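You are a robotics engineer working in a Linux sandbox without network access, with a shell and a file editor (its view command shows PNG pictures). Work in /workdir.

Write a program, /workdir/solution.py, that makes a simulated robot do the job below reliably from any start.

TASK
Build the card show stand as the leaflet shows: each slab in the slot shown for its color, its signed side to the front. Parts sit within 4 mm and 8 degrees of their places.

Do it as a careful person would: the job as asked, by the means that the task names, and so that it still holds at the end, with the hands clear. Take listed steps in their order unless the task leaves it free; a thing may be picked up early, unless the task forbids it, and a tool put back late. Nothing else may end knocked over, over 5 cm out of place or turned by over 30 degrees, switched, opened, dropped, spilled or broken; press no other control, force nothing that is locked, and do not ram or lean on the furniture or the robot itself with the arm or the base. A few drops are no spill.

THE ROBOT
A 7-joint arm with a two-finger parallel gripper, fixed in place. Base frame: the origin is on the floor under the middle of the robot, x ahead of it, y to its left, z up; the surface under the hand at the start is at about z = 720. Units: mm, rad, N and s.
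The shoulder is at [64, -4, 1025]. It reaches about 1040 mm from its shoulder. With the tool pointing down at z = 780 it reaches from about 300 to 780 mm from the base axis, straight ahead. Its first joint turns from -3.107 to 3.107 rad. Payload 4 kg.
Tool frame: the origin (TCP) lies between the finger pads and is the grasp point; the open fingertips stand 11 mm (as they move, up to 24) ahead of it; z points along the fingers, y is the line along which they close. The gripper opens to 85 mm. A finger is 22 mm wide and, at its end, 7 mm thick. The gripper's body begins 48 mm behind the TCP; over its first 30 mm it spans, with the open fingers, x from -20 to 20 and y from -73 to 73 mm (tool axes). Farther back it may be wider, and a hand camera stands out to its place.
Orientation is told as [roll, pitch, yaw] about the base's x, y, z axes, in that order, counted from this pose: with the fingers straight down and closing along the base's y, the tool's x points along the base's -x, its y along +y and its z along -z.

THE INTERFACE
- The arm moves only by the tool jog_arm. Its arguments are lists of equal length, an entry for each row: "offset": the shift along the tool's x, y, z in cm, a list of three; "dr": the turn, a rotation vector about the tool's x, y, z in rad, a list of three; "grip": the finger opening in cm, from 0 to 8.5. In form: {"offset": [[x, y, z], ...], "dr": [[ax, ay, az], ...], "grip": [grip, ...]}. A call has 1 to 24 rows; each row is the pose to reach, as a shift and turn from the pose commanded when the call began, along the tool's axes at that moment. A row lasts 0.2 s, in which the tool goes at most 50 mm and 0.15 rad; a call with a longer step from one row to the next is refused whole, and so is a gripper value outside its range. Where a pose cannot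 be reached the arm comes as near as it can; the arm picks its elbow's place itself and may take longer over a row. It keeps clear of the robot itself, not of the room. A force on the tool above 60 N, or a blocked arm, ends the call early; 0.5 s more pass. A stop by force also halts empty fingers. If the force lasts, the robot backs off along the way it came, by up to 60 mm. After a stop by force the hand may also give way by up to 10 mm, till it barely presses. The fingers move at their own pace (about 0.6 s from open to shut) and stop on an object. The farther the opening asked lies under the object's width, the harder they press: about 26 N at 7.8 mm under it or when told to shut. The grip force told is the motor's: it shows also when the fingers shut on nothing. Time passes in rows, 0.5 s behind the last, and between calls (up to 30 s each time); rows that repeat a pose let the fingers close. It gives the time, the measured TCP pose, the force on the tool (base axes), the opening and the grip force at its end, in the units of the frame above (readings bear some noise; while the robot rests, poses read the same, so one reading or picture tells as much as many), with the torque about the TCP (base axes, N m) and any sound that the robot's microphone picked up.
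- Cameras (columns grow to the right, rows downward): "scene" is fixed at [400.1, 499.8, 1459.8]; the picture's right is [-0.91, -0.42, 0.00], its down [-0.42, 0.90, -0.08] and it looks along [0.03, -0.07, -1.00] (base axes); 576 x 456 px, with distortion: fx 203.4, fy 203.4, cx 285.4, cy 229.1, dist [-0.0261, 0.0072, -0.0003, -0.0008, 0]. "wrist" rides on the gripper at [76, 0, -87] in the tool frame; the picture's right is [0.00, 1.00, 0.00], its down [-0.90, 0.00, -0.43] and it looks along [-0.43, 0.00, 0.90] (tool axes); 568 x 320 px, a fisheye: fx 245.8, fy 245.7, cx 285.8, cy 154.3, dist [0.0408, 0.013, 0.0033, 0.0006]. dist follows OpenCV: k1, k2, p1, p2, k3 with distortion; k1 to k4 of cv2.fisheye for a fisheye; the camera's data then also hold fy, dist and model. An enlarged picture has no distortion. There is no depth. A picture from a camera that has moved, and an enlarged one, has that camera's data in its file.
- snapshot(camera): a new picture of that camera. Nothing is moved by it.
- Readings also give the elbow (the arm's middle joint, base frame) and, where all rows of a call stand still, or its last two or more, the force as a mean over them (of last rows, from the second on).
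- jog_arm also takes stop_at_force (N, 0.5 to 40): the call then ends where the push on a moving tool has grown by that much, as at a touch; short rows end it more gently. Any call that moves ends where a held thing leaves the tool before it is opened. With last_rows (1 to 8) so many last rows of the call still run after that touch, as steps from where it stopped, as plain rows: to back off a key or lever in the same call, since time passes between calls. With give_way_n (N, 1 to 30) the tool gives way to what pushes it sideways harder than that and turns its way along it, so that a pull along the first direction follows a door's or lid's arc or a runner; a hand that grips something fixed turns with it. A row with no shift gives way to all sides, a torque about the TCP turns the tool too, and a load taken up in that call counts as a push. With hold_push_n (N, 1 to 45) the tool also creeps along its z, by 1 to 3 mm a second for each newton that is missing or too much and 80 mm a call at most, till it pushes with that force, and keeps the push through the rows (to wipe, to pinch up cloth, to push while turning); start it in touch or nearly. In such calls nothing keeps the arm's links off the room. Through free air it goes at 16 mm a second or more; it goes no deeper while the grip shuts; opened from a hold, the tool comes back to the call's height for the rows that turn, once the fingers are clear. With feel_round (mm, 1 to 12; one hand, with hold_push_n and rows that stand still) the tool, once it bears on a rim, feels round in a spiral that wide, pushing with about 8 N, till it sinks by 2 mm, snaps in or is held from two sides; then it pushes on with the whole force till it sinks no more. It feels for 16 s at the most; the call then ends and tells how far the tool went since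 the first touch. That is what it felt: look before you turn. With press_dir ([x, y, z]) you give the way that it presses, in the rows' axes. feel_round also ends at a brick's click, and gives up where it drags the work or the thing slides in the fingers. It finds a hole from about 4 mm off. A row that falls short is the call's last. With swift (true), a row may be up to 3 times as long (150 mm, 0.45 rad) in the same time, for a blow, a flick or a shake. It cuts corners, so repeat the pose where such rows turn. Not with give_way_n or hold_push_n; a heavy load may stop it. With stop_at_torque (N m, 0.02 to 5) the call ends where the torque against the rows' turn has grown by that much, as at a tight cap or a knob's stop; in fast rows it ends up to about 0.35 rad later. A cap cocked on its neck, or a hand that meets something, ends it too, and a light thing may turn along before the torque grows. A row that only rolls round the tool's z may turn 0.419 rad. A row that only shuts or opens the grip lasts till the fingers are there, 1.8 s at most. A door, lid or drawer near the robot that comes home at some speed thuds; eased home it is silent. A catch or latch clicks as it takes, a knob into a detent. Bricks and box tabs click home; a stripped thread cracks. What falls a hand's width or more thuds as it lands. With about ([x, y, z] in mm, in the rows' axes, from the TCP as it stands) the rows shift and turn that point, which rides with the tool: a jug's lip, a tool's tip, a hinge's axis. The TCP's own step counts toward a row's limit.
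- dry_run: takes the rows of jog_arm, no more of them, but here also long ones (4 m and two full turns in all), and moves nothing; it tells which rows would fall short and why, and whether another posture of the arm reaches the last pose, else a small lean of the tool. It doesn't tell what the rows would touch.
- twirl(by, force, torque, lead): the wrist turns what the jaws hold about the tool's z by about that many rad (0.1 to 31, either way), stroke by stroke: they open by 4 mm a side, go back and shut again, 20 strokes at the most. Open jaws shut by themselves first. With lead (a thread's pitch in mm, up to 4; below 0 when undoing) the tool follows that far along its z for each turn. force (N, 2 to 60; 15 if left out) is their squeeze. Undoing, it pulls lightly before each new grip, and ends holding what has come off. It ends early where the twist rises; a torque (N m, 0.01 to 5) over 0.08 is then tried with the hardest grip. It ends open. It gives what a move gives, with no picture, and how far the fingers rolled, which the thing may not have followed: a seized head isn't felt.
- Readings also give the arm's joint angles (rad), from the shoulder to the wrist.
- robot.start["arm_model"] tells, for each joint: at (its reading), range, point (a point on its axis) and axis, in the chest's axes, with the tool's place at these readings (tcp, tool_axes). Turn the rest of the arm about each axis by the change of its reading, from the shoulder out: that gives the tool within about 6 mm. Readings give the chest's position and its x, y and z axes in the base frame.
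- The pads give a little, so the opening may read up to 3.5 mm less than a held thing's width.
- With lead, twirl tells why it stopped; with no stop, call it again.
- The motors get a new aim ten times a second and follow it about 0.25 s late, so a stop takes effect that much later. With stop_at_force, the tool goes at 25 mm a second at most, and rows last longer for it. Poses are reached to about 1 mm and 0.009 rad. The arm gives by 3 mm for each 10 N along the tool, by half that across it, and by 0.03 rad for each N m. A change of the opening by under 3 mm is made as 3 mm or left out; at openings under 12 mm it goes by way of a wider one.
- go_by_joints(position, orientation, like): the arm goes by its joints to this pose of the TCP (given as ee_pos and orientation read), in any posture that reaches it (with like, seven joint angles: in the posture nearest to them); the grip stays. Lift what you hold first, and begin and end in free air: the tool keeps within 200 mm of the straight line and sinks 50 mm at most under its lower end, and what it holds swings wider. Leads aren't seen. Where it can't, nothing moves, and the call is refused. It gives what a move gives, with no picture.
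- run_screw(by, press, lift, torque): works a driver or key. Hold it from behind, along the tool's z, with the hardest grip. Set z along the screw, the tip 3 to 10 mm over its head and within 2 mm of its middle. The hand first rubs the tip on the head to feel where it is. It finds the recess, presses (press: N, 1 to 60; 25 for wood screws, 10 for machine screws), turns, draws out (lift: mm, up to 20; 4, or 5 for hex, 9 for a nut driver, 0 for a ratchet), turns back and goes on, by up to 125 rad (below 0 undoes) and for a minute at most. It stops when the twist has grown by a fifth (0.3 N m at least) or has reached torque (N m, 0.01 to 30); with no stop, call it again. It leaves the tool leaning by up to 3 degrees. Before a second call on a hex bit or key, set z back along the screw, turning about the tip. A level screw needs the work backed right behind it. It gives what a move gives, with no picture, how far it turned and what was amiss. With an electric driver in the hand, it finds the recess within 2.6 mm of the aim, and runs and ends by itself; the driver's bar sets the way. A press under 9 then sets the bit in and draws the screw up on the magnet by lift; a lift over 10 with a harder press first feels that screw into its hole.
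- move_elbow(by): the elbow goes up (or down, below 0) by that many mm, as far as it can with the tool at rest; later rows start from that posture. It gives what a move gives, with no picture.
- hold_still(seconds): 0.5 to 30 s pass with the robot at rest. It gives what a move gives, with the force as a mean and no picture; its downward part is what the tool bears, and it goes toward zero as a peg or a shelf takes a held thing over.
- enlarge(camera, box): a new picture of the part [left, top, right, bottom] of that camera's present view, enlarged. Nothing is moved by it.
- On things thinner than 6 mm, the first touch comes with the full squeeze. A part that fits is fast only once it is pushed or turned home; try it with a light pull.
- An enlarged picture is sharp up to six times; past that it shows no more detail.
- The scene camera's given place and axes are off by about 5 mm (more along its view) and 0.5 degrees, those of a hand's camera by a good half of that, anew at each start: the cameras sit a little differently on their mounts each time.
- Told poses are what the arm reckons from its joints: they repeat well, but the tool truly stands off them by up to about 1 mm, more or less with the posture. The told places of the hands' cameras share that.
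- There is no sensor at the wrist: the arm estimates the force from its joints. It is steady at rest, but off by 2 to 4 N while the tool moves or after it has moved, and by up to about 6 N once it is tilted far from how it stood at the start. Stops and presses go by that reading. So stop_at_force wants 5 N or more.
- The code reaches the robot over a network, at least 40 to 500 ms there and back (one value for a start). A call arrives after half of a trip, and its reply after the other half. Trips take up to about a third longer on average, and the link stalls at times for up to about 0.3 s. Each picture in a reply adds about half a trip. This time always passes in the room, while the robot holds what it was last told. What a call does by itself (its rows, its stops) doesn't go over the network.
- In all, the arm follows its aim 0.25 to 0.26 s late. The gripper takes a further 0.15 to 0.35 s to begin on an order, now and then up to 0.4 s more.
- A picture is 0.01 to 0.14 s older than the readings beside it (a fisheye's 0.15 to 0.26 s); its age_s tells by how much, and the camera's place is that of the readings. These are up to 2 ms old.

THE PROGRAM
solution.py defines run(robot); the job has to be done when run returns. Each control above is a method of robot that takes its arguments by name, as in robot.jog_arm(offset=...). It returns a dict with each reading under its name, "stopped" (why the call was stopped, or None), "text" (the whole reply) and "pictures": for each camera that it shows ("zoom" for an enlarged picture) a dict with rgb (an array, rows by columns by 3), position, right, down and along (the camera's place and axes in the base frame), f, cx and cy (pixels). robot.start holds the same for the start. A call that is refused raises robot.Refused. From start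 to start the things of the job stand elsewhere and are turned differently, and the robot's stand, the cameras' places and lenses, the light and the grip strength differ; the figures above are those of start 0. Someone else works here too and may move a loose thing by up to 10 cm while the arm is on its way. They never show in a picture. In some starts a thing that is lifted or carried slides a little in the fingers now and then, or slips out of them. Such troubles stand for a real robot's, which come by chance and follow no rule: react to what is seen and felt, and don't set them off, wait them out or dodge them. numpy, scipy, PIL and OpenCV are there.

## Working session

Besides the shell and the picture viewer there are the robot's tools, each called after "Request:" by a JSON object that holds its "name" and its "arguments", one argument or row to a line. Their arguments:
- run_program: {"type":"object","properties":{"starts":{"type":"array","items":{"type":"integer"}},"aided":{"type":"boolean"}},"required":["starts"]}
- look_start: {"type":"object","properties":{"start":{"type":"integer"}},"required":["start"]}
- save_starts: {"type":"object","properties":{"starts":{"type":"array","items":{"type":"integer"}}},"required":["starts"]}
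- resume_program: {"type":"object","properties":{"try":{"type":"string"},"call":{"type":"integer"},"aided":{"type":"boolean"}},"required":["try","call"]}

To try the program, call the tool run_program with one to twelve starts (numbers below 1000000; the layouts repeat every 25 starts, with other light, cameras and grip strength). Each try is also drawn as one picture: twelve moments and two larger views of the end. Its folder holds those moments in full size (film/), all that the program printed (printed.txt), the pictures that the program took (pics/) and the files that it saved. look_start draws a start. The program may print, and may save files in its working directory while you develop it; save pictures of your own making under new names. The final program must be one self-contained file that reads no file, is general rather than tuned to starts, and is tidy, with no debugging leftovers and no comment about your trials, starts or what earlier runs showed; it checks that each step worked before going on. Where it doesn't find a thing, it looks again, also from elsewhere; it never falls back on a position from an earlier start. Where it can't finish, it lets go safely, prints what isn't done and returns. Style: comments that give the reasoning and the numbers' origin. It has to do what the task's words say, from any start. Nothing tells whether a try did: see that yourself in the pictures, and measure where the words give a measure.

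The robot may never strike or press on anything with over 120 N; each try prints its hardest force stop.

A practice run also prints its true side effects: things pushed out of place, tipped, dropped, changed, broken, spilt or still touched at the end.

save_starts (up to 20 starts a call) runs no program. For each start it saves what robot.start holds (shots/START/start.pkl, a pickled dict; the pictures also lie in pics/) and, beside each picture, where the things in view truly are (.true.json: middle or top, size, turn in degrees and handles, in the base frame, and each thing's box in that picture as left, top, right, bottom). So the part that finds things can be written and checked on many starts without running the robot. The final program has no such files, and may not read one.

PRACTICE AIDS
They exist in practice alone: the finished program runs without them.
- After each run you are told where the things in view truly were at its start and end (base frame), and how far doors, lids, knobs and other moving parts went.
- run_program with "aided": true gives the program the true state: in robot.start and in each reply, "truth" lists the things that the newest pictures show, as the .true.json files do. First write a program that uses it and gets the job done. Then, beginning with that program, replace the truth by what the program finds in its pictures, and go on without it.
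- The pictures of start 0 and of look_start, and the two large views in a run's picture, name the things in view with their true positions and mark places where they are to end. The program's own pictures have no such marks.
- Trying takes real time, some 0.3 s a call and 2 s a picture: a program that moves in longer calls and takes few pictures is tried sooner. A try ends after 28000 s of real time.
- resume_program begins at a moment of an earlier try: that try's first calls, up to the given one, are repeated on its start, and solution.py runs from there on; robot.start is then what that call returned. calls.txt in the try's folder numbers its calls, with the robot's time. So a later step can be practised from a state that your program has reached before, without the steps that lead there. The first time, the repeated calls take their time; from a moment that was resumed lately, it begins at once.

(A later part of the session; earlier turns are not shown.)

Request:
{"name": "run_program", "arguments": {
  "starts": [50,51,53,54,57,58,59,60],
  "aided": true
}}

```text
start 50: the program ran to its end; ended at 1092 s after 597 calls; force stops 0; side effects: none; picture: runs/022_start50/film.png
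truly, at the start (base frame, mm): display base middle [441.0, 252.0, 732.0], turned -41.0 degrees; short post middle [263.0, 536.0, 766.0], turned -52.0 degrees; short post middle [226.0, 583.0, 766.0], turned -52.0 degrees; slotted rail middle [139.0, 478.0, 751.0], turned -52.0 degrees; tall post middle [299.0, 488.0, 799.0], turned -52.0 degrees; tall post middle [189.0, 631.0, 799.0], turned -52.0 degrees; slotted rail middle [193.0, 520.0, 751.0], turned -52.0 degrees; autograph slab middle [635.0, -11.0, 794.0], turned -56.0 degrees; autograph slab middle [631.0, 111.0, 794.0], turned 124.0 degrees; autograph slab middle [581.0, -47.0, 794.0], turned 124.0 degrees; autograph slab middle [689.0, 25.0, 794.0], turned -56.0 degrees; autograph slab middle [523.0, 39.0, 794.0], turned -56.0 degrees; autograph slab middle [577.0, 75.0, 794.0], turned -56.0 degrees; sorting block middle [606.0, 32.0, 734.0], turned -56.0 degrees
truly, at the end (base frame, mm): display base middle [441.0, 252.0, 732.0], turned -41.0 degrees; short post middle [363.0, 320.0, 770.0], turned 49.0 degrees; short post middle [518.0, 185.0, 770.0], turned -41.0 degrees; slotted rail middle [479.0, 295.0, 870.0], turned 139.0 degrees; tall post middle [401.0, 364.0, 803.0], turned -131.0 degrees; tall post middle [556.0, 228.0, 803.0], turned -131.0 degrees; slotted rail middle [441.0, 253.0, 805.0], turned -41.0 degrees; autograph slab middle [370.0, 238.0, 797.0], turned -41.0 degrees; autograph slab middle [436.0, 180.0, 797.0], turned -41.0 degrees; autograph slab middle [408.0, 282.0, 869.0], turned -41.0 degrees; autograph slab middle [475.0, 224.0, 869.0], turned -41.0 degrees; autograph slab middle [446.0, 324.0, 934.0], turned -42.0 degrees; autograph slab middle [512.0, 266.0, 934.0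], turned -41.0 degrees
  120 #63 DROP left tall post [346. 441. 769.]
  122 #64 TROUBLE in deliver injected drop poa:0.99 w 8.1 F [-1.9, 1.6, -0.2] 
Trying again: injected drop.
  125 #66 TROUBLE in recover the part slipped out of the fingers poa:0.99 w 0.0 F [-1.7, 0.9, -0.5] stopped in row 3: the held thing left th
Trying again: the part slipped out of the fingers.
  786 #455 DROP red slab [616.  29. 964.]
  787 #456 TROUBLE in deliver injected drop sre:1.00 w 0.0 F [-0.5, 1.0, -0.6] 
Trying again: injected drop.
The stand is built.
 1092 #597 done, real 1478 s, cpu 286 s

start 51: the program ran to its end; ended at 5538 s after 2243 calls; force stops 0; side effects: riser rail1 on the floor; riser slab purple on the floor; riser slab purple was dropped, not set down; riser rail1 was dropped, not set down; riser slab green was dropped, not set down; picture: runs/022_start51/film.png
truly, at the start (base frame, mm): display base middle [390.0, 351.0, 732.0], turned 118.0 degrees; short post middle [199.0, 616.0, 766.0], turned -44.0 degrees; short post middle [155.0, 657.0, 766.0], turned -44.0 degrees; slotted rail middle [85.0, 540.0, 751.0], turned -44.0 degrees; tall post middle [242.0, 574.0, 799.0], turned -44.0 degrees; tall post middle [112.0, 699.0, 799.0], turned -44.0 degrees; slotted rail middle [132.0, 590.0, 751.0], turned -44.0 degrees; autograph slab middle [591.0, 55.0, 794.0], turned -43.0 degrees; autograph slab middle [559.0, 173.0, 794.0], turned 137.0 degrees; autograph slab middle [546.0, 7.0, 794.0], turned 137.0 degrees; autograph slab middle [635.0, 102.0, 794.0], turned -43.0 degrees; autograph slab middle [471.0, 78.0, 794.0], turned -43.0 degrees; autograph slab middle [515.0, 126.0, 794.0], turned -43.0 degrees; foam block middle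 [131.0, 589.0, 730.0], turned -44.0 degrees
truly, at the end (base frame, mm): display base middle [390.0, 351.0, 732.0], turned 118.0 degrees; short post middle [439.0, 261.0, 770.0], turned 28.0 degrees; short post middle [340.0, 442.0, 770.0], turned 28.0 degrees; slotted rail middle [-160.0, 1143.0, 11.0], turned -63.0 degrees; tall post middle [388.0, 233.0, 803.0], turned -61.0 degrees; tall post middle [290.0, 414.0, 803.0], turned -152.0 degrees; slotted rail middle [390.0, 352.0, 805.0], turned 119.0 degrees; autograph slab middle [462.0, 340.0, 797.0], turned 118.0 degrees; autograph slab middle [419.0, 418.0, 797.0], turned 119.0 degrees; autograph slab middle [410.0, 314.0, 869.0], turned 119.0 degrees; autograph slab middle [369.0, 390.0, 869.0], turned 119.0 degrees; autograph slab middle [226.0, 621.0, 743.0], turned 92.0 degrees; autograph slab middle [-26.0, 945.0, 3.0], turned 50.0 degrees; foam block middle [132.0, 589.0, 730.0], turned -44.0 degrees
559 #308 TROUBLE in pick a pose is out of reach  w 39.4 F [-0.5, -0.9, 0.5] 
Trying again: a pose is out of reach.
  900 #498 DROP green slab [497. 190. 901.]
  901 #499 TROUBLE in deliver injected drop sgr:1.00 w 0.0 F [-1.4, -1.9, -1.4] 
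Trying again: injected drop.
Trying again: the left tall post was not found.
 2906 #1216 TROUBLE in see_joint the stand is not where it was sgr:0.84 bwa:0.53 w 6.5 F [2.0, -4.3, -0.5] 
Trying again: the stand is not where it was.
 2913 #1221 TROUBLE in see_joint the stand is not where it was sgr:0.86 bwa:0.49 w 6.5 F [2.5, -4.8, -1.2] 
Trying again: the stand is not where it was.
Trying again: the left tall post was not found.
 3151 #1341 TROUBLE in pick go_by_joints was refused (it found no way there; nothing moved)  w 40.5 F [-0.3, -0.6, -0.2] 
Trying again: go_by_joints was refused (it found no way there; nothing moved).
 3457 #1458 TROUBLE in find_fallen a pose is out of reach bwa:0.78 tpa:1.00 poa:1.00 rwa:0.91 sor:0.97 spu:0.07 sgr:0.91 sbl:1.00 sre:0.99 sye:0.98 w 85.3 F [0.2, -0.5, 0.6] 
Trying again: a pose is out of reach.
 3868 #1611 TROUBLE in pick a move was cut short (out of reach)  w 40.5 F [3.4, -4.0, 2.8] 
Trying again: a move was cut short (out of reach).
 3877 #1615 TROUBLE in survey go_by_joints was refused (it found no way there; nothing moved)  w 84.7 F [-0.7, -3.7, 1.9] 
Trying again: go_by_joints was refused (it found no way there; nothing moved).
 4332 #1795 TROUBLE in see_loose the top rail is not where it was rwa:0.49 w 49.6 F [-0.9, -1.6, 2.2] 
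Trying again: the top rail is not where it was.
 4856 #1986 TROUBLE in see_joint the top rail is not in the hand as it was rwa:0.50 w 29.9 F [2.1, -2.8, -1.7] 
Trying again: the top rail is not in the hand as it was.
 4862 #1990 TROUBLE in see_joint the top rail is not in the hand as it was rwa:0.55 w 29.9 F [1.5, -0.8, -2.4] 
Trying again: the top rail is not in the hand as it was.
 4875 #1995 TROUBLE in see_joint the top rail is not in the hand as it was rwa:0.53 w 29.9 F [-1.3, -2.5, -3.5] 
Trying again: the top rail is not in the hand as it was.
 4880 #1999 TROUBLE in see_joint the top rail is not in the hand as it was rwa:0.56 w 29.9 F [-2.3, -1.5, -4.1] 
Trying again: the top rail is not in the hand as it was.
 4934 #2028 TROUBLE in survey a move was cut short (out of reach) rwa:0.56 w 85.3 F [0.7, -2.4, -1.3] 
Trying again: a move was cut short (out of reach).
Not done: top rail, orange slab, purple slab
 5538 #2241 done, real 8449 s, cpu 3054 s

start 53: the program ran to its end; ended at 1167 s after 660 calls; force stops 0; side effects: none; picture: runs/022_start53/film.png
truly, at the start (base frame, mm): display base middle [411.0, 347.0, 732.0], turned -159.0 degrees; short post middle [274.0, 612.0, 766.0], turned -48.0 degrees; short post middle [234.0, 657.0, 766.0], turned -48.0 degrees; slotted rail middle [155.0, 546.0, 751.0], turned -48.0 degrees; tall post middle [314.0, 568.0, 799.0], turned -48.0 degrees; tall post middle [194.0, 702.0, 799.0], turned -48.0 degrees; slotted rail middle [205.0, 591.0, 751.0], turned -48.0 degrees; autograph slab middle [683.0, 0.0, 794.0], turned -53.0 degrees; autograph slab middle [672.0, 122.0, 794.0], turned 127.0 degrees; autograph slab middle [632.0, -40.0, 794.0], turned 127.0 degrees; autograph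 slab middle [735.0, 39.0, 794.0], turned -53.0 degrees; autograph slab middle [568.0, 43.0, 794.0], turned -53.0 degrees; autograph slab middle [620.0, 82.0, 794.0], turned -53.0 degrees; sorting block middle [652.0, 41.0, 734.0], turned -53.0 degrees
truly, at the end (base frame, mm): display base middle [411.0, 347.0, 732.0], turned -159.0 degrees; short post middle [506.0, 384.0, 770.0], turned 111.0 degrees; short post middle [315.0, 310.0, 770.0], turned -159.0 degrees; slotted rail middle [432.0, 293.0, 870.0], turned 21.0 degrees; tall post middle [528.0, 330.0, 803.0], turned 111.0 degrees; tall post middle [335.0, 256.0, 803.0], turned 111.0 degrees; slotted rail middle [410.0, 347.0, 805.0], turned 21.0 degrees; autograph slab middle [431.0, 417.0, 797.0], turned -159.0 degrees; autograph slab middle [349.0, 385.0, 797.0], turned -159.0 degrees; autograph slab middle [452.0, 363.0, 869.0], turned -159.0 degrees; autograph slab middle [370.0, 331.0, 869.0], turned -159.0 degrees; autograph slab middle [472.0, 309.0, 934.0], turned -159.0 degrees; autograph slab middle [391.0, 278.0, 934.0], turned -159.0 degrees
  170 #98 TROUBLE in carry go_by_joints was refused (it found no way there; nothing moved) poa:1.00 w 20.0 F [-1.2, 1.2, -1.3] 
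Trying again: go_by_joints was refused (it found no way there; nothing moved).
  380 #234 DROP middle rail [205. 590. 881.]
  382 #235 TROUBLE in deliver injected drop rwa:1.00 w 0.0 F [-0.6, -0.3, -1.3] 
Trying again: injected drop.
  634 #385 DROP green slab [ 451.  362. 1035.]
  636 #386 TROUBLE in deliver injected drop sgr:1.00 w 0.0 F [0.5, -0.9, -0.5] 
Trying again: injected drop.
The stand is built.
 1167 #659 done, real 1557 s, cpu 266 s

start 54: the program ran to its end; ended at 1546 s after 851 calls; force stops 0; side effects: none; picture: runs/022_start54/film.png
truly, at the start (base frame, mm): display base middle [515.0, 371.0, 732.0], turned 78.0 degrees; short post middle [347.0, 655.0, 766.0], turned -40.0 degrees; short post middle [301.0, 693.0, 766.0], turned -40.0 degrees; slotted rail middle [239.0, 572.0, 751.0], turned -40.0 degrees; tall post middle [393.0, 616.0, 799.0], turned -40.0 degrees; tall post middle [255.0, 731.0, 799.0], turned -40.0 degrees; slotted rail middle [282.0, 624.0, 751.0], turned -40.0 degrees; autograph slab middle [779.0, 87.0, 794.0], turned -41.0 degrees; autograph slab middle [743.0, 205.0, 794.0], turned 139.0 degrees; autograph slab middle [736.0, 38.0, 794.0], turned 139.0 degrees; autograph slab middle [821.0, 136.0, 794.0], turned -41.0 degrees; autograph slab middle [658.0, 107.0, 794.0], turned -41.0 degrees; autograph slab middle [700.0, 156.0, 794.0], turned -41.0 degrees
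truly, at the end (base frame, mm): display base middle [515.0, 371.0, 732.0], turned 78.0 degrees; short post middle [493.0, 270.0, 770.0], turned -12.0 degrees; short post middle [537.0, 472.0, 770.0], turned -12.0 degrees; slotted rail middle [458.0, 383.0, 870.0], turned -102.0 degrees; tall post middle [437.0, 282.0, 803.0], turned -12.0 degrees; tall post middle [480.0, 483.0, 803.0], turned -12.0 degrees; slotted rail middle [515.0, 371.0, 805.0], turned -102.0 degrees; autograph slab middle [562.0, 315.0, 797.0], turned 78.0 degrees; autograph slab middle [581.0, 402.0, 797.0], turned 78.0 degrees; autograph slab middle [506.0, 328.0, 869.0], turned 78.0 degrees; autograph slab middle [524.0, 414.0, 869.0], turned 78.0 degrees; autograph slab middle [449.0, 340.0, 934.0], turned 78.0 degrees; autograph slab middle [468.0, 426.0, 934.0], turned 78.0 degrees
  159 #92 DROP right tall post [469. 504. 843.]
  160 #93 TROUBLE in deliver injected drop poa:0.95 w 0.0 F [-2.1, -0.2, 2.5] 
Trying again: injected drop.
  244 #134   no grip right tall post cpu 5
  288 #141 TROUBLE in pick the right tall post could not be gripped where it was  w 0.0 F [-2.7, -1.2, -0.3] 
Trying again: the right tall post could not be gripped where it was.
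  531 #287 TROUBLE in pick a pose is out of reach  w 40.0 F [-0.4, 1.1, 0.8] 
Trying again: a pose is out of reach.
  906 #518 DROP blue slab [529. 412. 960.]
  907 #519 TROUBLE in deliver injected drop sbl:1.00 w 0.0 F [-2.3, -1.7, 1.5] 
Trying again: injected drop.
  971 #548 TROUBLE in find_fallen a pose is out of reach sbl:1.00 bwa:0.89 tpa:1.00 poa:1.00 rwa:0.89 sor:0.95 spu:0.99 sgr:0.95 sre:1.00 sye:0.95 w 85.1 F [-1.6, -0.2, -1.8] 
Trying again: a pose is out of reach.
 1132 #629 TROUBLE in see_loose the blue slab is not where it was sbl:0.57 w 85.1 F [-2.0, 0.9, 0.6] 
Trying again: the blue slab is not where it was.
The stand is built.
 1546 #851 done, real 2001 s, cpu 400 s

start 57: the program ran to its end; ended at 1228 s after 698 calls; force stops 0; side effects: none; picture: runs/022_start57/film.png
truly, at the start (base frame, mm): display base middle [556.0, 391.0, 732.0], turned -34.0 degrees; short post middle [362.0, 630.0, 766.0], turned -40.0 degrees; short post middle [316.0, 669.0, 766.0], turned -40.0 degrees; slotted rail middle [253.0, 548.0, 751.0], turned -40.0 degrees; tall post middle [407.0, 591.0, 799.0], turned -40.0 degrees; tall post middle [270.0, 707.0, 799.0], turned -40.0 degrees; slotted rail middle [297.0, 600.0, 751.0], turned -40.0 degrees; autograph slab middle [745.0, 119.0, 794.0], turned -39.0 degrees; autograph slab middle [704.0, 235.0, 794.0], turned 141.0 degrees; autograph slab middle [704.0, 69.0, 794.0], turned 141.0 degrees; autograph slab middle [785.0, 170.0, 794.0], turned -39.0 degrees; autograph slab middle [623.0, 134.0, 794.0], turned -39.0 degrees; autograph slab middle [664.0, 184.0, 794.0], turned -39.0 degrees; sorting block middle [704.0, 152.0, 734.0], turned -39.0 degrees
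truly, at the end (base frame, mm): display base middle [556.0, 391.0, 732.0], turned -34.0 degrees; short post middle [470.0, 448.0, 770.0], turned -124.0 degrees; short post middle [641.0, 334.0, 770.0], turned 56.0 degrees; slotted rail middle [588.0, 439.0, 870.0], turned -34.0 degrees; tall post middle [502.0, 496.0, 803.0], turned -34.0 degrees; tall post middle [673.0, 382.0, 803.0], turned -34.0 degrees; slotted rail middle [556.0, 391.0, 805.0], turned 146.0 degrees; autograph slab middle [487.0, 367.0, 797.0], turned -34.0 degrees; autograph slab middle [561.0, 318.0, 797.0], turned -34.0 degrees; autograph slab middle [520.0, 416.0, 869.0], turned -34.0 degrees; autograph slab middle [594.0, 367.0, 869.0], turned -34.0 degrees; autograph slab middle [552.0, 464.0, 934.0], turned -34.0 degrees; autograph slab middle [626.0, 414.0, 934.0], turned -34.0 degrees
  143 #82 TROUBLE in pick a pose is out of reach  w 40.0 F [-0.1, 0.2, -1.5] 
Trying again: a pose is out of reach.
  354 #223 DROP right short post [315. 668. 821.]
  355 #224 TROUBLE in deliver injected drop poa:0.94 w 0.0 F [0.9, -1.6, 0.0] 
Trying again: injected drop.
  899 #528 DROP blue slab [786. 170. 922.]
  901 #529 TROUBLE in deliver injected drop sbl:1.00 w 0.0 F [-0.7, -0.6, -0.6] 
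Trying again: injected drop.
The stand is built.
 1228 #698 done, real 1641 s, cpu 292 s

start 58: the program ran to its end; ended at 1396 s after 691 calls; force stops 0; side effects: none; picture: runs/022_start58/film.png
truly, at the start (base frame, mm): display base middle [445.0, 320.0, 732.0], turned -147.0 degrees; short post middle [274.0, 600.0, 766.0], turned -49.0 degrees; short post middle [235.0, 646.0, 766.0], turned -49.0 degrees; slotted rail middle [153.0, 536.0, 751.0], turned -49.0 degrees; tall post middle [313.0, 555.0, 799.0], turned -49.0 degrees; tall post middle [196.0, 691.0, 799.0], turned -49.0 degrees; slotted rail middle [205.0, 581.0, 751.0], turned -49.0 degrees; autograph slab middle [677.0, 37.0, 794.0], turned -42.0 degrees; autograph slab middle [642.0, 154.0, 794.0], turned 138.0 degrees; autograph slab middle [633.0, -12.0, 794.0], turned 138.0 degrees; autograph slab middle [720.0, 85.0, 794.0], turned -42.0 degrees; autograph slab middle [556.0, 57.0, 794.0], turned -42.0 degrees; autograph slab middle [599.0, 105.0, 794.0], turned -42.0 degrees; card show stand leaflet middle [670.0, 534.0, 853.0], turned -39.0 degrees; sorting block middle [638.0, 71.0, 734.0], turned -42.0 degrees; foam block middle [204.0, 580.0, 730.0], turned -49.0 degrees
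truly, at the end (base frame, mm): display base middle [445.0, 320.0, 732.0], turned -147.0 degrees; short post middle [531.0, 377.0, 770.0], turned 124.0 degrees; short post middle [359.0, 263.0, 770.0], turned 124.0 degrees; slotted rail middle [477.0, 272.0, 870.0], turned 33.0 degrees; tall post middle [563.0, 328.0, 803.0], turned 123.0 degrees; tall post middle [391.0, 215.0, 803.0], turned 123.0 degrees; slotted rail middle [445.0, 320.0, 805.0], turned 33.0 degrees; autograph slab middle [450.0, 392.0, 797.0], turned -147.0 degrees; autograph slab middle [377.0, 344.0, 797.0], turned -147.0 degrees; autograph slab middle [482.0, 344.0, 869.0], turned -147.0 degrees; autograph slab middle [409.0, 295.0, 869.0], turned -147.0 degrees; autograph slab middle [514.0, 296.0, 934.0], turned -147.0 degrees; autograph slab middle [440.0, 248.0, 934.0], turned -146.0 degrees
  202 #100 TROUBLE in carry go_by_joints was refused (it found no way there; nothing moved) poa:1.00 w 19.9 F [0.9, 1.4, -1.0] 
Trying again: go_by_joints was refused (it found no way there; nothing moved).
  391 #206 DROP right short post [302. 549. 784.]
  393 #207 TROUBLE in deliver injected drop poa:1.00 w 0.0 F [-0.2, 1.1, 0.0] 
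Trying again: injected drop.
  908 #469 DROP blue slab [ 675.  139. 1036.]
  910 #470 TROUBLE in deliver injected drop sbl:1.00 w 0.0 F [0.5, 0.0, -0.6] 
Trying again: injected drop.
The stand is built.
 1395 #690 done, real 1727 s, cpu 272 s

start 59: the program ran to its end; ended at 1702 s after 798 calls; force stops 0; side effects: none; picture: runs/022_start59/film.png
truly, at the start (base frame, mm): display base middle [439.0, 334.0, 732.0], turned -61.0 degrees; short post middle [278.0, 600.0, 766.0], turned -49.0 degrees; short post middle [239.0, 646.0, 766.0], turned -49.0 degrees; slotted rail middle [158.0, 537.0, 751.0], turned -49.0 degrees; tall post middle [317.0, 555.0, 799.0], turned -49.0 degrees; tall post middle [200.0, 691.0, 799.0], turned -49.0 degrees; slotted rail middle [209.0, 581.0, 751.0], turned -49.0 degrees; autograph slab middle [666.0, 11.0, 794.0], turned -65.0 degrees; autograph slab middle [682.0, 133.0, 794.0], turned 115.0 degrees; autograph slab middle [607.0, -16.0, 794.0], turned 115.0 degrees; autograph slab middle [725.0, 39.0, 794.0], turned -65.0 degrees; autograph slab middle [564.0, 79.0, 794.0], turned -65.0 degrees; autograph slab middle [623.0, 106.0, 794.0], turned -65.0 degrees; foam block middle [209.0, 580.0, 730.0], turned -49.0 degrees
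truly, at the end (base frame, mm): display base middle [439.0, 334.0, 732.0], turned -61.0 degrees; short post middle [389.0, 423.0, 770.0], turned -151.0 degrees; short post middle [489.0, 244.0, 770.0], turned 29.0 degrees; slotted rail middle [489.0, 362.0, 870.0], turned 119.0 degrees; tall post middle [438.0, 452.0, 803.0], turned -61.0 degrees; tall post middle [540.0, 273.0, 803.0], turned -151.0 degrees; slotted rail middle [439.0, 333.0, 805.0], turned 119.0 degrees; autograph slab middle [666.0, 11.0, 794.0], turned -65.0 degrees; autograph slab middle [682.0, 133.0, 794.0], turned 115.0 degrees; autograph slab middle [622.0, -50.0, 751.0], turned 21.0 degrees; autograph slab middle [725.0, 39.0, 794.0], turned -65.0 degrees; autograph slab middle [471.0, 403.0, 934.0], turned -61.0 degrees; autograph slab middle [510.0, 325.0, 934.0], turned -60.0 degrees; foam block middle [209.0, 580.0, 730.0], turned -49.0 degrees
-0.1, -4.0] 
Trying again: a move was cut short (out of reach).
 1650 #751 TROUBLE in survey a move was cut short (out of reach) sgr:1.00 bwa:0.94 tpa:1.00 poa:1.00 rwa:1.00 sor:1.00 spu:0.96 sbl:0.99 sre:1.00 sye:1.00 w 85.1 F [0.1, -0.3, -4.1] 
Trying again: a move was cut short (out of reach).
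 1655 #756 TROUBLE in survey a move was cut short (out of reach) sgr:1.00 bwa:0.94 tpa:1.00 poa:1.00 rwa:1.00 sor:1.00 spu:0.96 sbl:0.99 sre:1.00 sye:1.00 w 85.1 F [0.2, -0.4, -4.0] 
Trying again: a move was cut short (out of reach).
 1661 #761 TROUBLE in survey a move was cut short (out of reach) sgr:1.00 bwa:0.94 tpa:1.00 poa:1.00 rwa:1.00 sor:1.00 spu:0.96 sbl:0.99 sre:1.00 sye:1.00 w 85.1 F [0.1, -0.3, -4.1] 
Trying again: a move was cut short (out of reach).
 1667 #766 TROUBLE in survey a move was cut short (out of reach) sgr:1.00 bwa:0.94 tpa:1.00 poa:1.00 rwa:1.00 sor:1.00 spu:0.96 sbl:0.99 sre:1.00 sye:1.00 w 85.1 F [0.1, -0.4, -3.9] 
Trying again: a move was cut short (out of reach).
 1673 #771 TROUBLE in survey a move was cut short (out of reach) sgr:1.00 bwa:0.94 tpa:1.00 poa:1.00 rwa:1.00 sor:1.00 spu:0.96 sbl:0.99 sre:1.00 sye:1.00 w 85.1 F [0.3, -0.2, -3.8] 
Trying again: a move was cut short (out of reach).
 1679 #776 TROUBLE in survey a move was cut short (out of reach) sgr:1.00 bwa:0.94 tpa:1.00 poa:1.00 rwa:1.00 sor:1.00 spu:0.96 sbl:0.99 sre:1.00 sye:1.00 w 85.1 F [0.1, -0.2, -4.0] 
Trying again: a move was cut short (out of reach).
 1684 #781 TROUBLE in survey a move was cut short (out of reach) sgr:1.00 bwa:0.94 tpa:1.00 poa:1.00 rwa:1.00 sor:1.00 spu:0.96 sbl:0.99 sre:1.00 sye:1.00 w 85.1 F [0.1, -0.3, -4.0] 
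Trying again: a move was cut short (out of reach).
 1690 #786 TROUBLE in survey a move was cut short (out of reach) sgr:1.00 bwa:0.94 tpa:1.00 poa:1.00 rwa:1.00 sor:1.00 spu:0.96 sbl:0.99 sre:1.00 sye:1.00 w 85.1 F [-0.1, -0.3, -4.0] 
Trying again: a move was cut short (out of reach).
 1696 #791 TROUBLE in survey a move was cut short (out of reach) sgr:1.00 bwa:0.94 tpa:1.00 poa:1.00 rwa:1.00 sor:1.00 spu:0.96 sbl:0.99 sre:1.00 sye:1.00 w 85.1 F [0.2, -0.1, -2.7] 
Trying again: a move was cut short (out of reach).
 1702 #796 TROUBLE in survey a move was cut short (out of reach) sgr:1.00 bwa:0.94 tpa:1.00 poa:1.00 rwa:1.00 sor:1.00 spu:0.96 sbl:0.99 sre:1.00 sye:1.00 w 85.1 F [0.1, -0.2, -2.8] 
Trying again: a move was cut short (out of reach).
Not done: green slab, blue slab, red slab, yellow slab
 1702 #796 done, real 2250 s, cpu 618 s

start 60: the program ran to its end; ended at 1341 s after 669 calls; force stops 0; side effects: none; picture: runs/022_start60/film.png
truly, at the start (base frame, mm): display base middle [437.0, 305.0, 732.0], turned -42.0 degrees; short post middle [273.0, 591.0, 766.0], turned -48.0 degrees; short post middle [233.0, 636.0, 766.0], turned -48.0 degrees; slotted rail middle [154.0, 524.0, 751.0], turned -48.0 degrees; tall post middle [313.0, 546.0, 799.0], turned -48.0 degrees; tall post middle [193.0, 680.0, 799.0], turned -48.0 degrees; slotted rail middle [204.0, 570.0, 751.0], turned -48.0 degrees; autograph slab middle [685.0, 60.0, 794.0], turned -39.0 degrees; autograph slab middle [646.0, 177.0, 794.0], turned 141.0 degrees; autograph slab middle [644.0, 10.0, 794.0], turned 141.0 degrees; autograph slab middle [726.0, 111.0, 794.0], turned -39.0 degrees; autograph slab middle [563.0, 76.0, 794.0], turned -39.0 degrees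; autograph slab middle [605.0, 127.0, 794.0], turned -39.0 degrees; sorting block middle [645.0, 94.0, 734.0], turned -39.0 degrees
truly, at the end (base frame, mm): display base middle [437.0, 305.0, 732.0], turned -42.0 degrees; short post middle [361.0, 374.0, 770.0], turned -132.0 degrees; short post middle [514.0, 237.0, 770.0], turned -42.0 degrees; slotted rail middle [476.0, 348.0, 870.0], turned 138.0 degrees; tall post middle [399.0, 417.0, 803.0], turned -42.0 degrees; tall post middle [552.0, 280.0, 803.0], turned -132.0 degrees; slotted rail middle [437.0, 306.0, 805.0], turned -42.0 degrees; autograph slab middle [366.0, 292.0, 797.0], turned -42.0 degrees; autograph slab middle [431.0, 233.0, 797.0], turned -42.0 degrees; autograph slab middle [404.0, 336.0, 869.0], turned -42.0 degrees; autograph slab middle [470.0, 276.0, 869.0], turned -42.0 degrees; autograph slab middle [443.0, 378.0, 934.0], turned -42.0 degrees; autograph slab middle [509.0, 319.0, 934.0], turned -42.0 degrees
  205 #104 DROP right tall post [334. 599. 828.]
  207 #105 TROUBLE in deliver injected drop poa:1.00 w 0.0 F [0.7, 1.9, 0.7] 
Trying again: injected drop.
  888 #450 DROP green slab [645.   9. 929.]
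  890 #451 TROUBLE in deliver injected drop sgr:1.00 w 0.0 F [-0.6, 0.6, -0.1] 
Trying again: injected drop.
The stand is built.
 1340 #669 done, real 1646 s, cpu 258 s
```

```bash
cd /workdir; grep -n "can_go\|TROUBLE\|elbow\|cut short" runs/022_start5[378]/trace.txt | cut -c1-420 | head -60
```

```text
runs/022_start53/trace.txt:1:    0 #1   can_go True every row is in reach [-0.39  0.65 -0.95  1.44  0.53  1.33  2.54]
runs/022_start53/trace.txt:5:   88 #43   elbow 1046.9 1316.9 1332 [0.5 0.  0. ] [-1  1  1] [-0.3 -0.4  0.3] [-1  1  4] None
runs/022_start53/trace.txt:19:  161 #96   can_go False would fall short: row 13, 14, 15 (row 13: joint 6, 7 at its end (1 is at the shoulder); short by 10.0 mm and 1.833 rad; another posture of the arm reaches the last pose) [ 1.37  1.11 -0.13  0.58  0.18  1.38  2.42]
runs/022_start53/trace.txt:20:  170 #98 TROUBLE in carry go_by_joints was refused (it found no way there; nothing moved) poa:1.00 w 20.0 F [-1.2, 1.2, -1.3] 
runs/022_start53/trace.txt:55:  382 #235 TROUBLE in deliver injected drop rwa:1.00 w 0.0 F [-0.6, -0.3, -1.3] 
runs/022_start53/trace.txt:56:  388 #239   can_go False would fall short: row 13, 14, 15, 16 (row 13: joint 6, 7 at its end (1 is at the shoulder); short by 2.0 mm and 2.059 rad; another posture of the arm reaches the last pos [ 1.57  0.82  0.66  0.86 -0.46  1.58 -1.93]
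runs/022_start53/trace.txt:90:  636 #386 TROUBLE in deliver injected drop sgr:1.00 w 0.0 F [0.5, -0.9, -0.5] 
runs/022_start53/trace.txt:94:  661 #409   can_go False would fall short: row 12, 13, 14, 15 (row 12: joint 6, 7 at its end (1 is at the shoulder); short by 4.0 mm and 0.454 rad; another posture of the arm reaches the last pos [-0.28  0.68 -0.17  0.8  -0.09  1.71  1.71]
runs/022_start53/trace.txt:105:  794 #456   cut short stopped in row 6: the force on the tool changed by as much a F [-0.1  0.8 -0.5] w 80.0 [ 0.4  1.  -5. ] [-8 -3  0] []
runs/022_start53/trace.txt:151: 1098 #625   can_go False would fall short: row 15, 16, 17, 18, 19, 20, 21, 22 (row 15: joint 6, 7 at its end (1 is at the shoulder); short by 3.0 mm and 1.937 rad; another posture of the arm reac [ 0.95  0.56 -0.1   1.44  0.19  1.25  2.4 ]
runs/022_start53/trace.txt:152: 1114 #633   can_go False would fall short: row 12, 13, 14, 15, 16, 17, 18 (row 12: the arm would meet the robot's body; short by 1.0 mm and 1.641 rad; another posture of the arm reaches the last  [ 0.86  0.35  0.27  1.12 -0.21  1.59 -2.2 ]
runs/022_start53/trace.txt:167: 1153 #652   can_go False would fall short: row 12, 13, 14, 15, 16, 17, 18 (row 12: the arm would meet the robot's body; short by 1.0 mm and 1.641 rad; another posture of the arm reaches the last  [ 0.94  0.36  0.4   1.13 -0.26  1.6  -2.16]
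runs/022_start57/trace.txt:1:    0 #1   can_go True every row is in reach [-0.6   0.43 -1.12  1.57  0.39  1.39  2.59]
runs/022_start57/trace.txt:5:   89 #43   elbow 1111.8 1335.0 1347 [ 0.4 -0.4  0.8] [ 1 -2  0] [-0.2 -0.6  0.5] [-2 -1 -1] None
runs/022_start57/trace.txt:16:  134 #78   can_go False would fall short: row 12, 13, 14, 15, 16, 17, 18 (row 12: joint 7 at its end (1 is at the shoulder); short by 5.0 mm and 1.501 rad; another posture of the arm reaches the [ 1.07  1.06  0.82  0.7  -0.69  1.57 -1.17]
runs/022_start57/trace.txt:17:  143 #82   can_go False would fall short: row 12, 13, 14, 15, 16 (row 12: joint 4 at its end (1 is at the shoulder); short by 38.0 mm and 4.957 rad; another posture of the arm reaches the last p [ 0.87  0.07 -0.03  1.61  0.    1.47 -0.12]
runs/022_start57/trace.txt:18:  143 #82 TROUBLE in pick a pose is out of reach  w 40.0 F [-0.1, 0.2, -1.5] 
runs/022_start57/trace.txt:51:  355 #224 TROUBLE in deliver injected drop poa:0.94 w 0.0 F [0.9, -1.6, 0.0] 
runs/022_start57/trace.txt:52:  361 #228   can_go False would fall short: row 13, 14, 15 (row 13: joint 6, 7 at its end (1 is at the shoulder); short by 2.0 mm and 1.501 rad; another posture of the arm reaches the last pose) [ 1.2   0.99  0.41  0.45 -0.56  1.59 -1.76]
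runs/022_start57/trace.txt:56:  387 #251   can_go False would fall short: row 19, 20, 21 (row 19: joint 4 at its end (1 is at the shoulder); short by 34.0 mm and 4.189 rad; another posture of the arm reaches the last pose) [-0.28  0.68 -0.17  0.8  -0.1   1.71  1.71]
runs/022_start57/trace.txt:64:  492 #291   can_go False would fall short: row 8, 9, 10, 11, 12, 13, 14 (row 8: joint 7 at its end (1 is at the shoulder); short by 27.0 mm and 2.583 rad; another posture of the arm reaches the l [ 1.27  1.2  -0.29  0.77  0.58  0.88  2.4 ]
runs/022_start57/trace.txt:72:  530 #312   cut short stopped in row 4: the force on the tool changed by as much a F [ 0.2 -2.4  0. ] w 50.1 [-1.   1.7 -6.2] [-3  3  1] []
runs/022_start57/trace.txt:81:  581 #346   cut short stopped in row 6: the force on the tool changed by as much a F [-1.3 -2.7  0.5] w 19.9 [10.1 -0.3 -5.9] [-2 -8 -3] []
runs/022_start57/trace.txt:135:  901 #529 TROUBLE in deliver injected drop sbl:1.00 w 0.0 F [-0.7, -0.6, -0.6] 
runs/022_start57/trace.txt:139:  922 #551   can_go False would fall short: row 13, 14, 15, 16, 17 (row 13: joint 4, 6 at its end (1 is at the shoulder); short by 25.0 mm and 3.316 rad; another posture of the arm reaches the las [ 1.06  0.84 -0.58  0.55  0.23  1.8   1.47]
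runs/022_start57/trace.txt:175: 1213 #691   can_go False would fall short: row 13, 14, 15, 16, 17, 18, 19 (row 13: joint 7 at its end (1 is at the shoulder); short by 1.0 mm and 1.257 rad; another posture of the arm reaches the [ 0.71  0.58  0.82  1.03 -0.92  1.65 -1.65]
runs/022_start58/trace.txt:1:    0 #1   can_go True every row is in reach [ 0.55  0.47 -0.21  1.52  0.1   1.16  2.37]
runs/022_start58/trace.txt:5:  101 #44   elbow 1263.1 1329.9 1344 [ 0.3 -0.4 -0.1] [ 1 -2  0] [ 0.3 -0.1  0.3] [1 1 3] None
runs/022_start58/trace.txt:8:  114 #50   elbow 1273.0 1299.9 1315 [-0.  -0.1 -0.4] [0 0 0] [-0.3  0.   0. ] [-1  1 -3] None
runs/022_start58/trace.txt:21:  192 #98   can_go False would fall short: row 14, 15, 16 (row 14: joint 6, 7 at its end (1 is at the shoulder); short by 11.0 mm and 1.955 rad; another posture of the arm reaches the last pose) [ 1.3   1.1  -0.39  0.65  0.42  1.37  2.31]
runs/022_start58/trace.txt:22:  202 #100 TROUBLE in carry go_by_joints was refused (it found no way there; nothing moved) poa:1.00 w 19.9 F [0.9, 1.4, -1.0] 
runs/022_start58/trace.txt:50:  393 #207 TROUBLE in deliver injected drop poa:1.00 w 0.0 F [-0.2, 1.1, 0.0] 
runs/022_start58/trace.txt:64:  550 #274   cut short stopped in row 6: the force on the tool changed by as much a F [ 0.6  2.9 -1.6] w 19.9 [-9.4  1.4 -6.6] [-5  1 -2] []
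runs/022_start58/trace.txt:66:  559 #280   cut short stopped in row 5: the force on the tool changed by as much a F [ 0.4  2.4 -0.7] w 19.9 [-10.6   0.1  -7.1] [-4  1  0] []
runs/022_start58/trace.txt:68:  568 #287   cut short stopped in row 4: the force on the tool changed by as much a F [1.  2.5 0.2] w 19.9 [-12.8  -0.8  -7.8] [-4  1  1] []
runs/022_start58/trace.txt:70:  578 #294   cut short stopped in row 5: the force on the tool changed by as much a F [-0.1  3.1 -0.3] w 19.9 [-10.3   0.6  -8.1] [-4  2  2] []
runs/022_start58/trace.txt:72:  588 #301   cut short stopped in row 5: the force on the tool changed by as much a F [ 0.3  2.8 -0.1] w 19.9 [-13.2  -0.7  -7.8] [-5  2  2] []
runs/022_start58/trace.txt:115:  910 #470 TROUBLE in deliver injected drop sbl:1.00 w 0.0 F [0.5, 0.0, -0.6] 
runs/022_start58/trace.txt:119:  938 #492   can_go False would fall short: row 12, 13, 14, 15, 16, 17 (row 12: joint 6, 7 at its end (1 is at the shoulder); short by 10.0 mm and 1.501 rad; another posture of the arm reaches the [ 1.16  0.81 -0.2   0.55 -0.05  1.8   1.57]
runs/022_start58/trace.txt:134: 1096 #549   can_go False would fall short: row 13, 14, 15, 16, 17, 18, 19 (row 13: joint 7 at its end (1 is at the shoulder); short by 1.0 mm and 1.047 rad; another posture of the arm reaches the [-0.98  0.97 -0.75  1.84 -0.93  0.45 -0.89]
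runs/022_start58/trace.txt:161: 1333 #662   can_go False would fall short: row 13, 14, 15, 16, 17 (row 13: joint 6, 7 at its end (1 is at the shoulder); short by 2.0 mm and 0.995 rad; another posture of the arm reaches the last [ 0.34  0.2   0.13  1.48 -0.53  1.38 -1.7 ]
runs/022_start58/trace.txt:175: 1369 #677   cut short stopped in row 5: the force on the tool changed by as much a F [-0.5 -0.1  1.2] w 12.0 [-1.4  1.  -8.5] [-5 -2  0] []
runs/022_start58/trace.txt:177: 1379 #683   can_go False would fall short: row 13, 14, 15, 16, 17 (row 13: joint 6, 7 at its end (1 is at the shoulder); short by 2.0 mm and 0.995 rad; another posture of the arm reaches the last [ 0.45  0.2   0.27  1.48 -0.55  1.39 -1.68]
```

```bash
cd /workdir && sed -n 1,400p runs/022_start51/trace.txt | grep -v "see_loose\|see_built\|elbow" | cut -c1-330 | sed -n 28,110p
```

```text
  354 #197   hunt post oak (array([359.63, 334.98, 754.67]), array([-0.01, -1.  ,  0.  ])) 0.88
  354 #197 find_fallen rip:360,335,755/-11/90  cpu 37
  354 #197 survey rat:552,91,734/137/0 fot:131,588,730/136/0 rip:360,335,755/-11/90 tor:84,540,751/136/0 lep:198,615,766/48/0 rip:155,657,767/48/0 mir:131,589,751/136/0 ors:470,79,795/-43/0 pus:512,129,796/-43/0 grs:545,7,794/136/0 bls:634,102,795/-44/0 res:590,54,795/-44/0 yes:559,173,795/137/0  cpu 47
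  354 #197   plan right tall post open 40 [ 0.  0. 65.] [array([ 0.,  0., 28.])] down 0.83 cpu 2
  404 #218 pick right tall post w 20.1 at [-4.  0. 13.] tool z [ 0.82  0.   -0.57] q [356.07   0.49  -0.57   1.49]  cpu 2
  404 #219   can_go False would fall short: row 13, 14, 15 (row 13: joint 4, 6 at its end (1 is at the shoulder); short by 4.0 mm and 5.376 rad; another posture of the arm reaches the last pose) [ 0.06  0.81 -0.74  2.15 -0.28 -0.01  1.32]
  420 #226 see_joint held [-0.1  0.1 -0.3] [1 0 0] stand [ 0.  -0.2  0. ] [ 0  0 -3] poa:0.89 bwa:1.00 cpu 0
  426 #228 carry to stand roll 0.00/0.00 depth 15.0 down 0.57 q [289.12   1.04   2.97  -1.04] j [-0.45  1.37  0.02]  cpu 0
  426 #229 see_joint held [0.  0.1 0.1] [0 0 0] stand [-0.1  0.6 -0.1] [ 1 -1  1] poa:0.97 bwa:0.95 cpu 0
  434 #234 insert True off [0.5 0.  0.4] F [-2.9 -0.4 -1.7]   cpu 0
  438 #238   can_go False would fall short: row 14, 15, 16, 17, 18, 19, 20 (row 14: joint 7 at its end (1 is at the shoulder); short by 3.0 mm and 0.977 rad; another posture of the arm reaches the [ 1.27  0.86 -0.49  2.4   1.98  1.32  0.11]
  478 #258 pick top rail w 29.9 at [0. 0. 4.] tool z [-0.  0. -1.] q [547.15   0.85  -2.29   0.  ]  cpu 3
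  483 #261 see_joint held [ 0.1  0.2 -0.1] [ 0  0 -1] stand [-0.3 -0.7 -0.3] [0 0 1] rwa:0.96 bwa:0.98 cpu 0
  487 #263 carry to stand roll 0.00/0.00 depth 18.0 down 1.00 q [472.73   0.95  -1.94   0.  ] j [ 0.22  0.96 -1.83]  cpu 0
  487 #264 see_joint held [ 0.1 -0.   0. ] [0 0 0] stand [0.2 0.2 0.1] [0 0 0] rwa:0.93 bwa:0.97 cpu 0
  496 #269 insert True off [0.4 0.2 0.3] F [-0.5 -1.6  0.8]   cpu 0
  529 #290 pick left short post w 20.1 at [ 0.  2. 14.] tool z [ 0.    0.2  -0.98] q [605.5    0.92  -1.9   -0.22]  cpu 3
  534 #293 see_joint held [-0.2  0.   0.3] [0 0 0] stand [ 0.2 -0.3  0.3] [-1 -1  0] poa:0.92 bwa:0.93 cpu 0
  538 #295 carry to stand roll 0.00/0.00 depth 15.0 down 0.98 q [530.91   1.02  -0.08  -0.02] j [-0.2   1.03 -0.21]  cpu 0
  538 #296 see_joint held [-0.  -0.   0.1] [0 0 0] stand [-0.2  0.2 -0.2] [0 1 0] poa:0.92 bwa:1.00 cpu 0
  546 #301 insert True off [ 0.5 -0.7  0.7] F [-1.  -1.3  2.1]   cpu 0
  549 #305   can_go False would fall short: row 12, 13, 14 (row 12: the arm would meet the robot's body; short by 2.0 mm and 0.279 rad; another posture of the arm reaches the last pose) [ 0.47  0.73 -0.2   1.51  0.12  1.12 -0.2 ]
  559 #308   can_go False would fall short: row 12, 13, 14, 15, 16, 17, 18 (row 12: joint 6, 7 at its end (1 is at the shoulder); short by 5.0 mm and 0.436 rad; another posture of the arm reaches  [ 0.39  0.05 -0.25  1.63  0.01  1.47 -0.1 ]
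  559 #308 TROUBLE in pick a pose is out of reach  w 39.4 F [-0.5, -0.9, 0.5] 
  585 #329 check_parts lost:   cpu 4
  585 #329 find_standing lost:   cpu 0
  585 #329 survey rat:552,91,734/137/0 fot:131,588,730/136/0 rip:155,657,767/48/0 mir:131,589,751/136/0 ors:470,79,795/-43/0 pus:514,127,796/-44/0 grs:545,7,794/136/0 bls:634,102,795/-43/0 res:590,55,795/-44/0 yes:559,173,795/136/0  cpu 6
  585 #330   can_go False would fall short: row 13, 14, 15, 16, 17, 18, 19 (row 13: joint 4 at its end (1 is at the shoulder); short by 5.0 mm and 3.944 rad; another posture of the arm reaches the [ 1.11  0.82 -0.35  0.54  0.05  1.8   1.53]
  630 #352 pick right short post w 20.1 at [ 0.  3. 15.] tool z [ 0.    0.2  -0.98] q [636.41   1.    -2.    -0.2 ]  cpu 3
  634 #355 see_joint held [-0.2 -0.   0.3] [ 0 -1  1] stand [-0.2 -0.  -0.4] [-2 -2 -3] poa:0.91 bwa:0.97 cpu 0
  638 #357 carry to stand roll 0.00/0.00 depth 15.0 down 0.98 q [584.66   1.13  -0.41  -0.09] j [-0.07  1.13 -0.45]  cpu 0
  638 #358 see_joint held [0.  0.  0.1] [ 0 -1  1] stand [-0.3  0.1 -0.3] [ 0 -1  2] poa:0.89 bwa:1.00 cpu 0
  647 #363 insert True off [ 0.1 -0.2  0.6] F [ 0.9 -0.5 -0.8]   cpu 0
  650 #366   plan middle rail open 50 [ 0.  0. 65.] [array([-0.01,  0.02, 28.  ])] down 1.00 cpu 16
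  692 #383 pick middle rail w 29.9 at [0. 0. 7.] tool z [-0.  0. -1.] q [600.12   0.99  -2.21   0.  ]  cpu 16
  700 #387 see_joint held [-0.   0.1  0.2] [ 0  0 -2] stand [ 0.3 -0.8  0.1] [ 1  1 -2] rwa:0.94 bwa:0.96 cpu 0
  705 #389 carry to stand roll 0.20/0.00 depth 5.2 down 0.98 q [561.23   1.16   1.33  -0.06] j [-0.42  1.18  1.09]  cpu 0
  705 #390 see_joint held [-0. -0. -0.] [0 0 0] stand [-0.1  0.1  0. ] [ 1  1 -1] rwa:0.98 bwa:0.99 cpu 0
  712 #395 insert True off [0.1 0.2 0.1] F [ 0.7 -0.5  0.9]   cpu 0
  745 #418 pick orange slab w 6.5 at [ 1.  0. 99.] tool z [ 0.  0. -1.] q [447.24   0.82   2.21  -0.  ]  cpu 2
  745 #419   can_go False would fall short: row 14, 15, 16 (row 14: joint 6, 7 at its end (1 is at the shoulder); short by 2.0 mm and 0.628 rad; another posture of the arm reaches the last pose) [-0.15  0.51 -0.48  1.85  0.3   0.85  1.92]
  758 #425 see_joint held [0.1 0.4 0.2] [ 0 -1  0] stand [-0.4 -0.5 -0.3] [-1  1 -1] sor:1.00 bwa:0.87 rwa:0.71 cpu 0
  764 #427 carry to stand roll 0.00/0.00 depth 15.0 down 1.00 q [509.61   1.22  -1.84  -0.  ] j [-0.18  1.23 -1.89]  cpu 1
  764 #428 see_joint held [ 0.2  0.  -0.1] [ 1 -1 -3] stand [ 0.3  0.9 -0.2] [ 1 -1  0] sor:1.00 bwa:0.96 rwa:0.84 cpu 0
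  771 #432 insert True off [0.2 0.3 0.4] F [-1.7 -1.7  1.7]   cpu 0
  777 #437   can_go False would fall short: row 12, 13, 14, 15, 16 (row 12: joint 6, 7 at its end (1 is at the shoulder); short by 2.0 mm and 0.576 rad; another posture of the arm reaches the last [ 0.62  0.24 -0.18  1.45  0.04  1.44 -1.88]
  816 #459 pick purple slab w 6.5 at [  1.   0. 100.] tool z [ 0.  0. -1.] q [498.45   0.9    2.12  -0.  ]  cpu 2
  816 #460   can_go False would fall short: row 16, 17, 18, 19, 20 (row 16: joint 6, 7 at its end (1 is at the shoulder); short by 3.0 mm and 0.838 rad; another posture of the arm reaches the last [ 0.2   0.56 -0.1   1.67  0.07  0.91  2.06]
  830 #466 see_joint held [ 0.1  0.3 -0.1] [0 0 1] stand [-0.7  0.1 -0.4] [ 0  0 -2] spu:1.00 bwa:0.88 rwa:0.70 cpu 0
  836 #468 carry to stand roll 0.00/0.00 depth 15.0 down 1.00 q [535.34   1.26  -2.04   0.  ] j [ 0.01  1.26 -2.04]  cpu 1
  836 #469 see_joint held [ 0.1 -0.  -0. ] [ 0  0 -2] stand [0.1 0.1 0.1] [0 1 1] spu:1.00 bwa:0.93 rwa:0.63 cpu 0
  844 #474 insert True off [-0.7  1.   0.5] F [-0.8 -1.4  0.2]   cpu 0
  850 #478   plan green slab open 26 [ 0.  0. 65.] [array([ 0.07,  0.03, 28.  ])] down 1.00 cpu 15
  895 #497 pick green slab w 6.5 at [-1.  0. 99.] tool z [-0.  0. -1.] q [514.     0.94  -0.79   0.01]  cpu 16
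  900 #498 DROP green slab [497. 190. 901.]
  901 #499 TROUBLE in deliver injected drop sgr:1.00 w 0.0 F [-1.4, -1.9, -1.4] 
  928 #520 check_parts lost: left tall post, top rail, purple slab, green slab  cpu 6
  928 #520 find_standing lost: left tall post, top rail, purple slab, green slab  cpu 29
  928 #520   hunt post oak (array([443.65, 406.14, 754.17]), array([-0.47,  0.88,  0.05])) 0.29
  928 #521   can_go False would fall short: row 13, 14, 15, 16, 17, 18 (row 13: joint 6 at its end (1 is at the shoulder); short by 4.0 mm and 2.81 rad; another posture of the arm reaches the last [ 1.07  0.84 -0.57  0.53  0.23  1.81  1.47]
  989 #537   hunt post oak (array([435.9 , 411.74, 757.7 ]), array([-0.47,  0.88, -0.02])) 0.25
  989 #537   hunt post oak (array([380.21, 228.27, 816.19]), array([-0.29, -0.11, -0.95])) 0.28
  989 #538   can_go False would fall short: row 13, 14, 15, 16, 17, 18 (row 13: joint 6, 7 at its end (1 is at the shoulder); short by 2.0 mm and 1.414 rad; another posture of the arm reaches the  [ 0.47  0.69 -0.75  1.33  0.62  1.25  1.87]
 1043 #553   can_go False would fall short: row 13, 14, 15 (row 13: the arm would meet the robot's body; short by 1.0 mm and 0.576 rad; another posture of the arm reaches the last pose) [ 0.34  0.62  0.16  1.21 -0.37  1.75 -0.57]
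 1057 #560   hunt post oak (array([383.35, 230.26, 809.7 ]), array([-0.05, -0.03,  1.  ])) 0.44
 1057 #560 find_fallen lep:None  cpu 70
 1057 #560   hunt rail walnut (array([458.45, 373.55, 761.87]), array([-0.86, -0.47, -0.19])) 0.42
 1057 #561   can_go False would fall short: row 13, 14, 15, 16, 17, 18, 19 (row 13: joint 7 at its end (1 is at the shoulder); short by 3.0 mm and 1.292 rad; another posture of the arm reaches the [ 0.82 -0.06 -0.33  2.14  0.55  0.92  1.68]
 1118 #578   hunt rail walnut (array([445.34, 399.6 , 761.9 ]), array([-0.86, -0.47, -0.19])) 0.29
 1118 #578   hunt rail walnut (array([331.67, 320.11, 871.26]), array([-0.05, -0.03,  1.  ])) 0.77
 1118 #579   can_go False would fall short: row 13, 14, 15 (row 13: joint 6, 7 at its end (1 is at the shoulder); short by 3.0 mm and 1.047 rad; another posture of the arm reaches the last pose) [ 0.44  0.63 -0.67  1.37  0.53  1.21  1.96]
 1185 #598   hunt rail walnut (array([331.81, 319.77, 870.55]), array([-0.05, -0.03,  1.  ])) 0.69
 1185 #598 find_fallen tor:332,320,871/-62/4  cpu 99
 1185 #598   hunt slab purple (array([636.54, 519.79, 760.22]), array([-0.99,  0.14, -0.  ])) 0.26
 1185 #599   can_go False would fall short: row 13, 14, 15, 16, 17 (row 13: joint 4 at its end (1 is at the shoulder); short by 25.0 mm and 5.411 rad; another posture of the arm reaches the last p [1.08 0.32 0.15 1.37 0.08 1.53 1.03]
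 1248 #618   hunt slab purple (array([608.89, 532.08, 802.04]), array([ 0.49, -0.08,  0.87])) 0.26
 1248 #618   hunt slab purple (array([603.34, 511.41, 841.13]), array([0.93, 0.23, 0.3 ])) 0.29
 1248 #619   can_go False would fall short: row 14, 15, 16, 17, 18, 19, 20 (row 14: joint 7 at its end (1 is at the shoulder); short by 1.0 mm and 1.553 rad; another posture of the arm reaches the [ 0.94  0.86 -0.11  0.93  0.56  1.12  1.95]
 1320 #640   hunt slab purple (array([601.83, 482.51, 774.18]), array([-0.22,  0.96,  0.16])) 0.20
 1320 #640 find_fallen pus:None  cpu 76
 1320 #640   hunt slab green (array([411.81, 281.13, 849.42]), array([-0.17, -0.91, -0.39])) 0.36
 1320 #641   can_go False would fall short: row 13, 14, 15, 16, 17 (row 13: joint 6, 7 at its end (1 is at the shoulder); short by 3.0 mm and 1.257 rad; another posture of the arm reaches the last [1.07 0.77 0.16 0.86 0.3  1.24 2.11]
 1381 #659   hunt slab green (array([453.23, 211.96, 787.2 ]), array([-0.87,  0.22,  0.45])) 0.42
```

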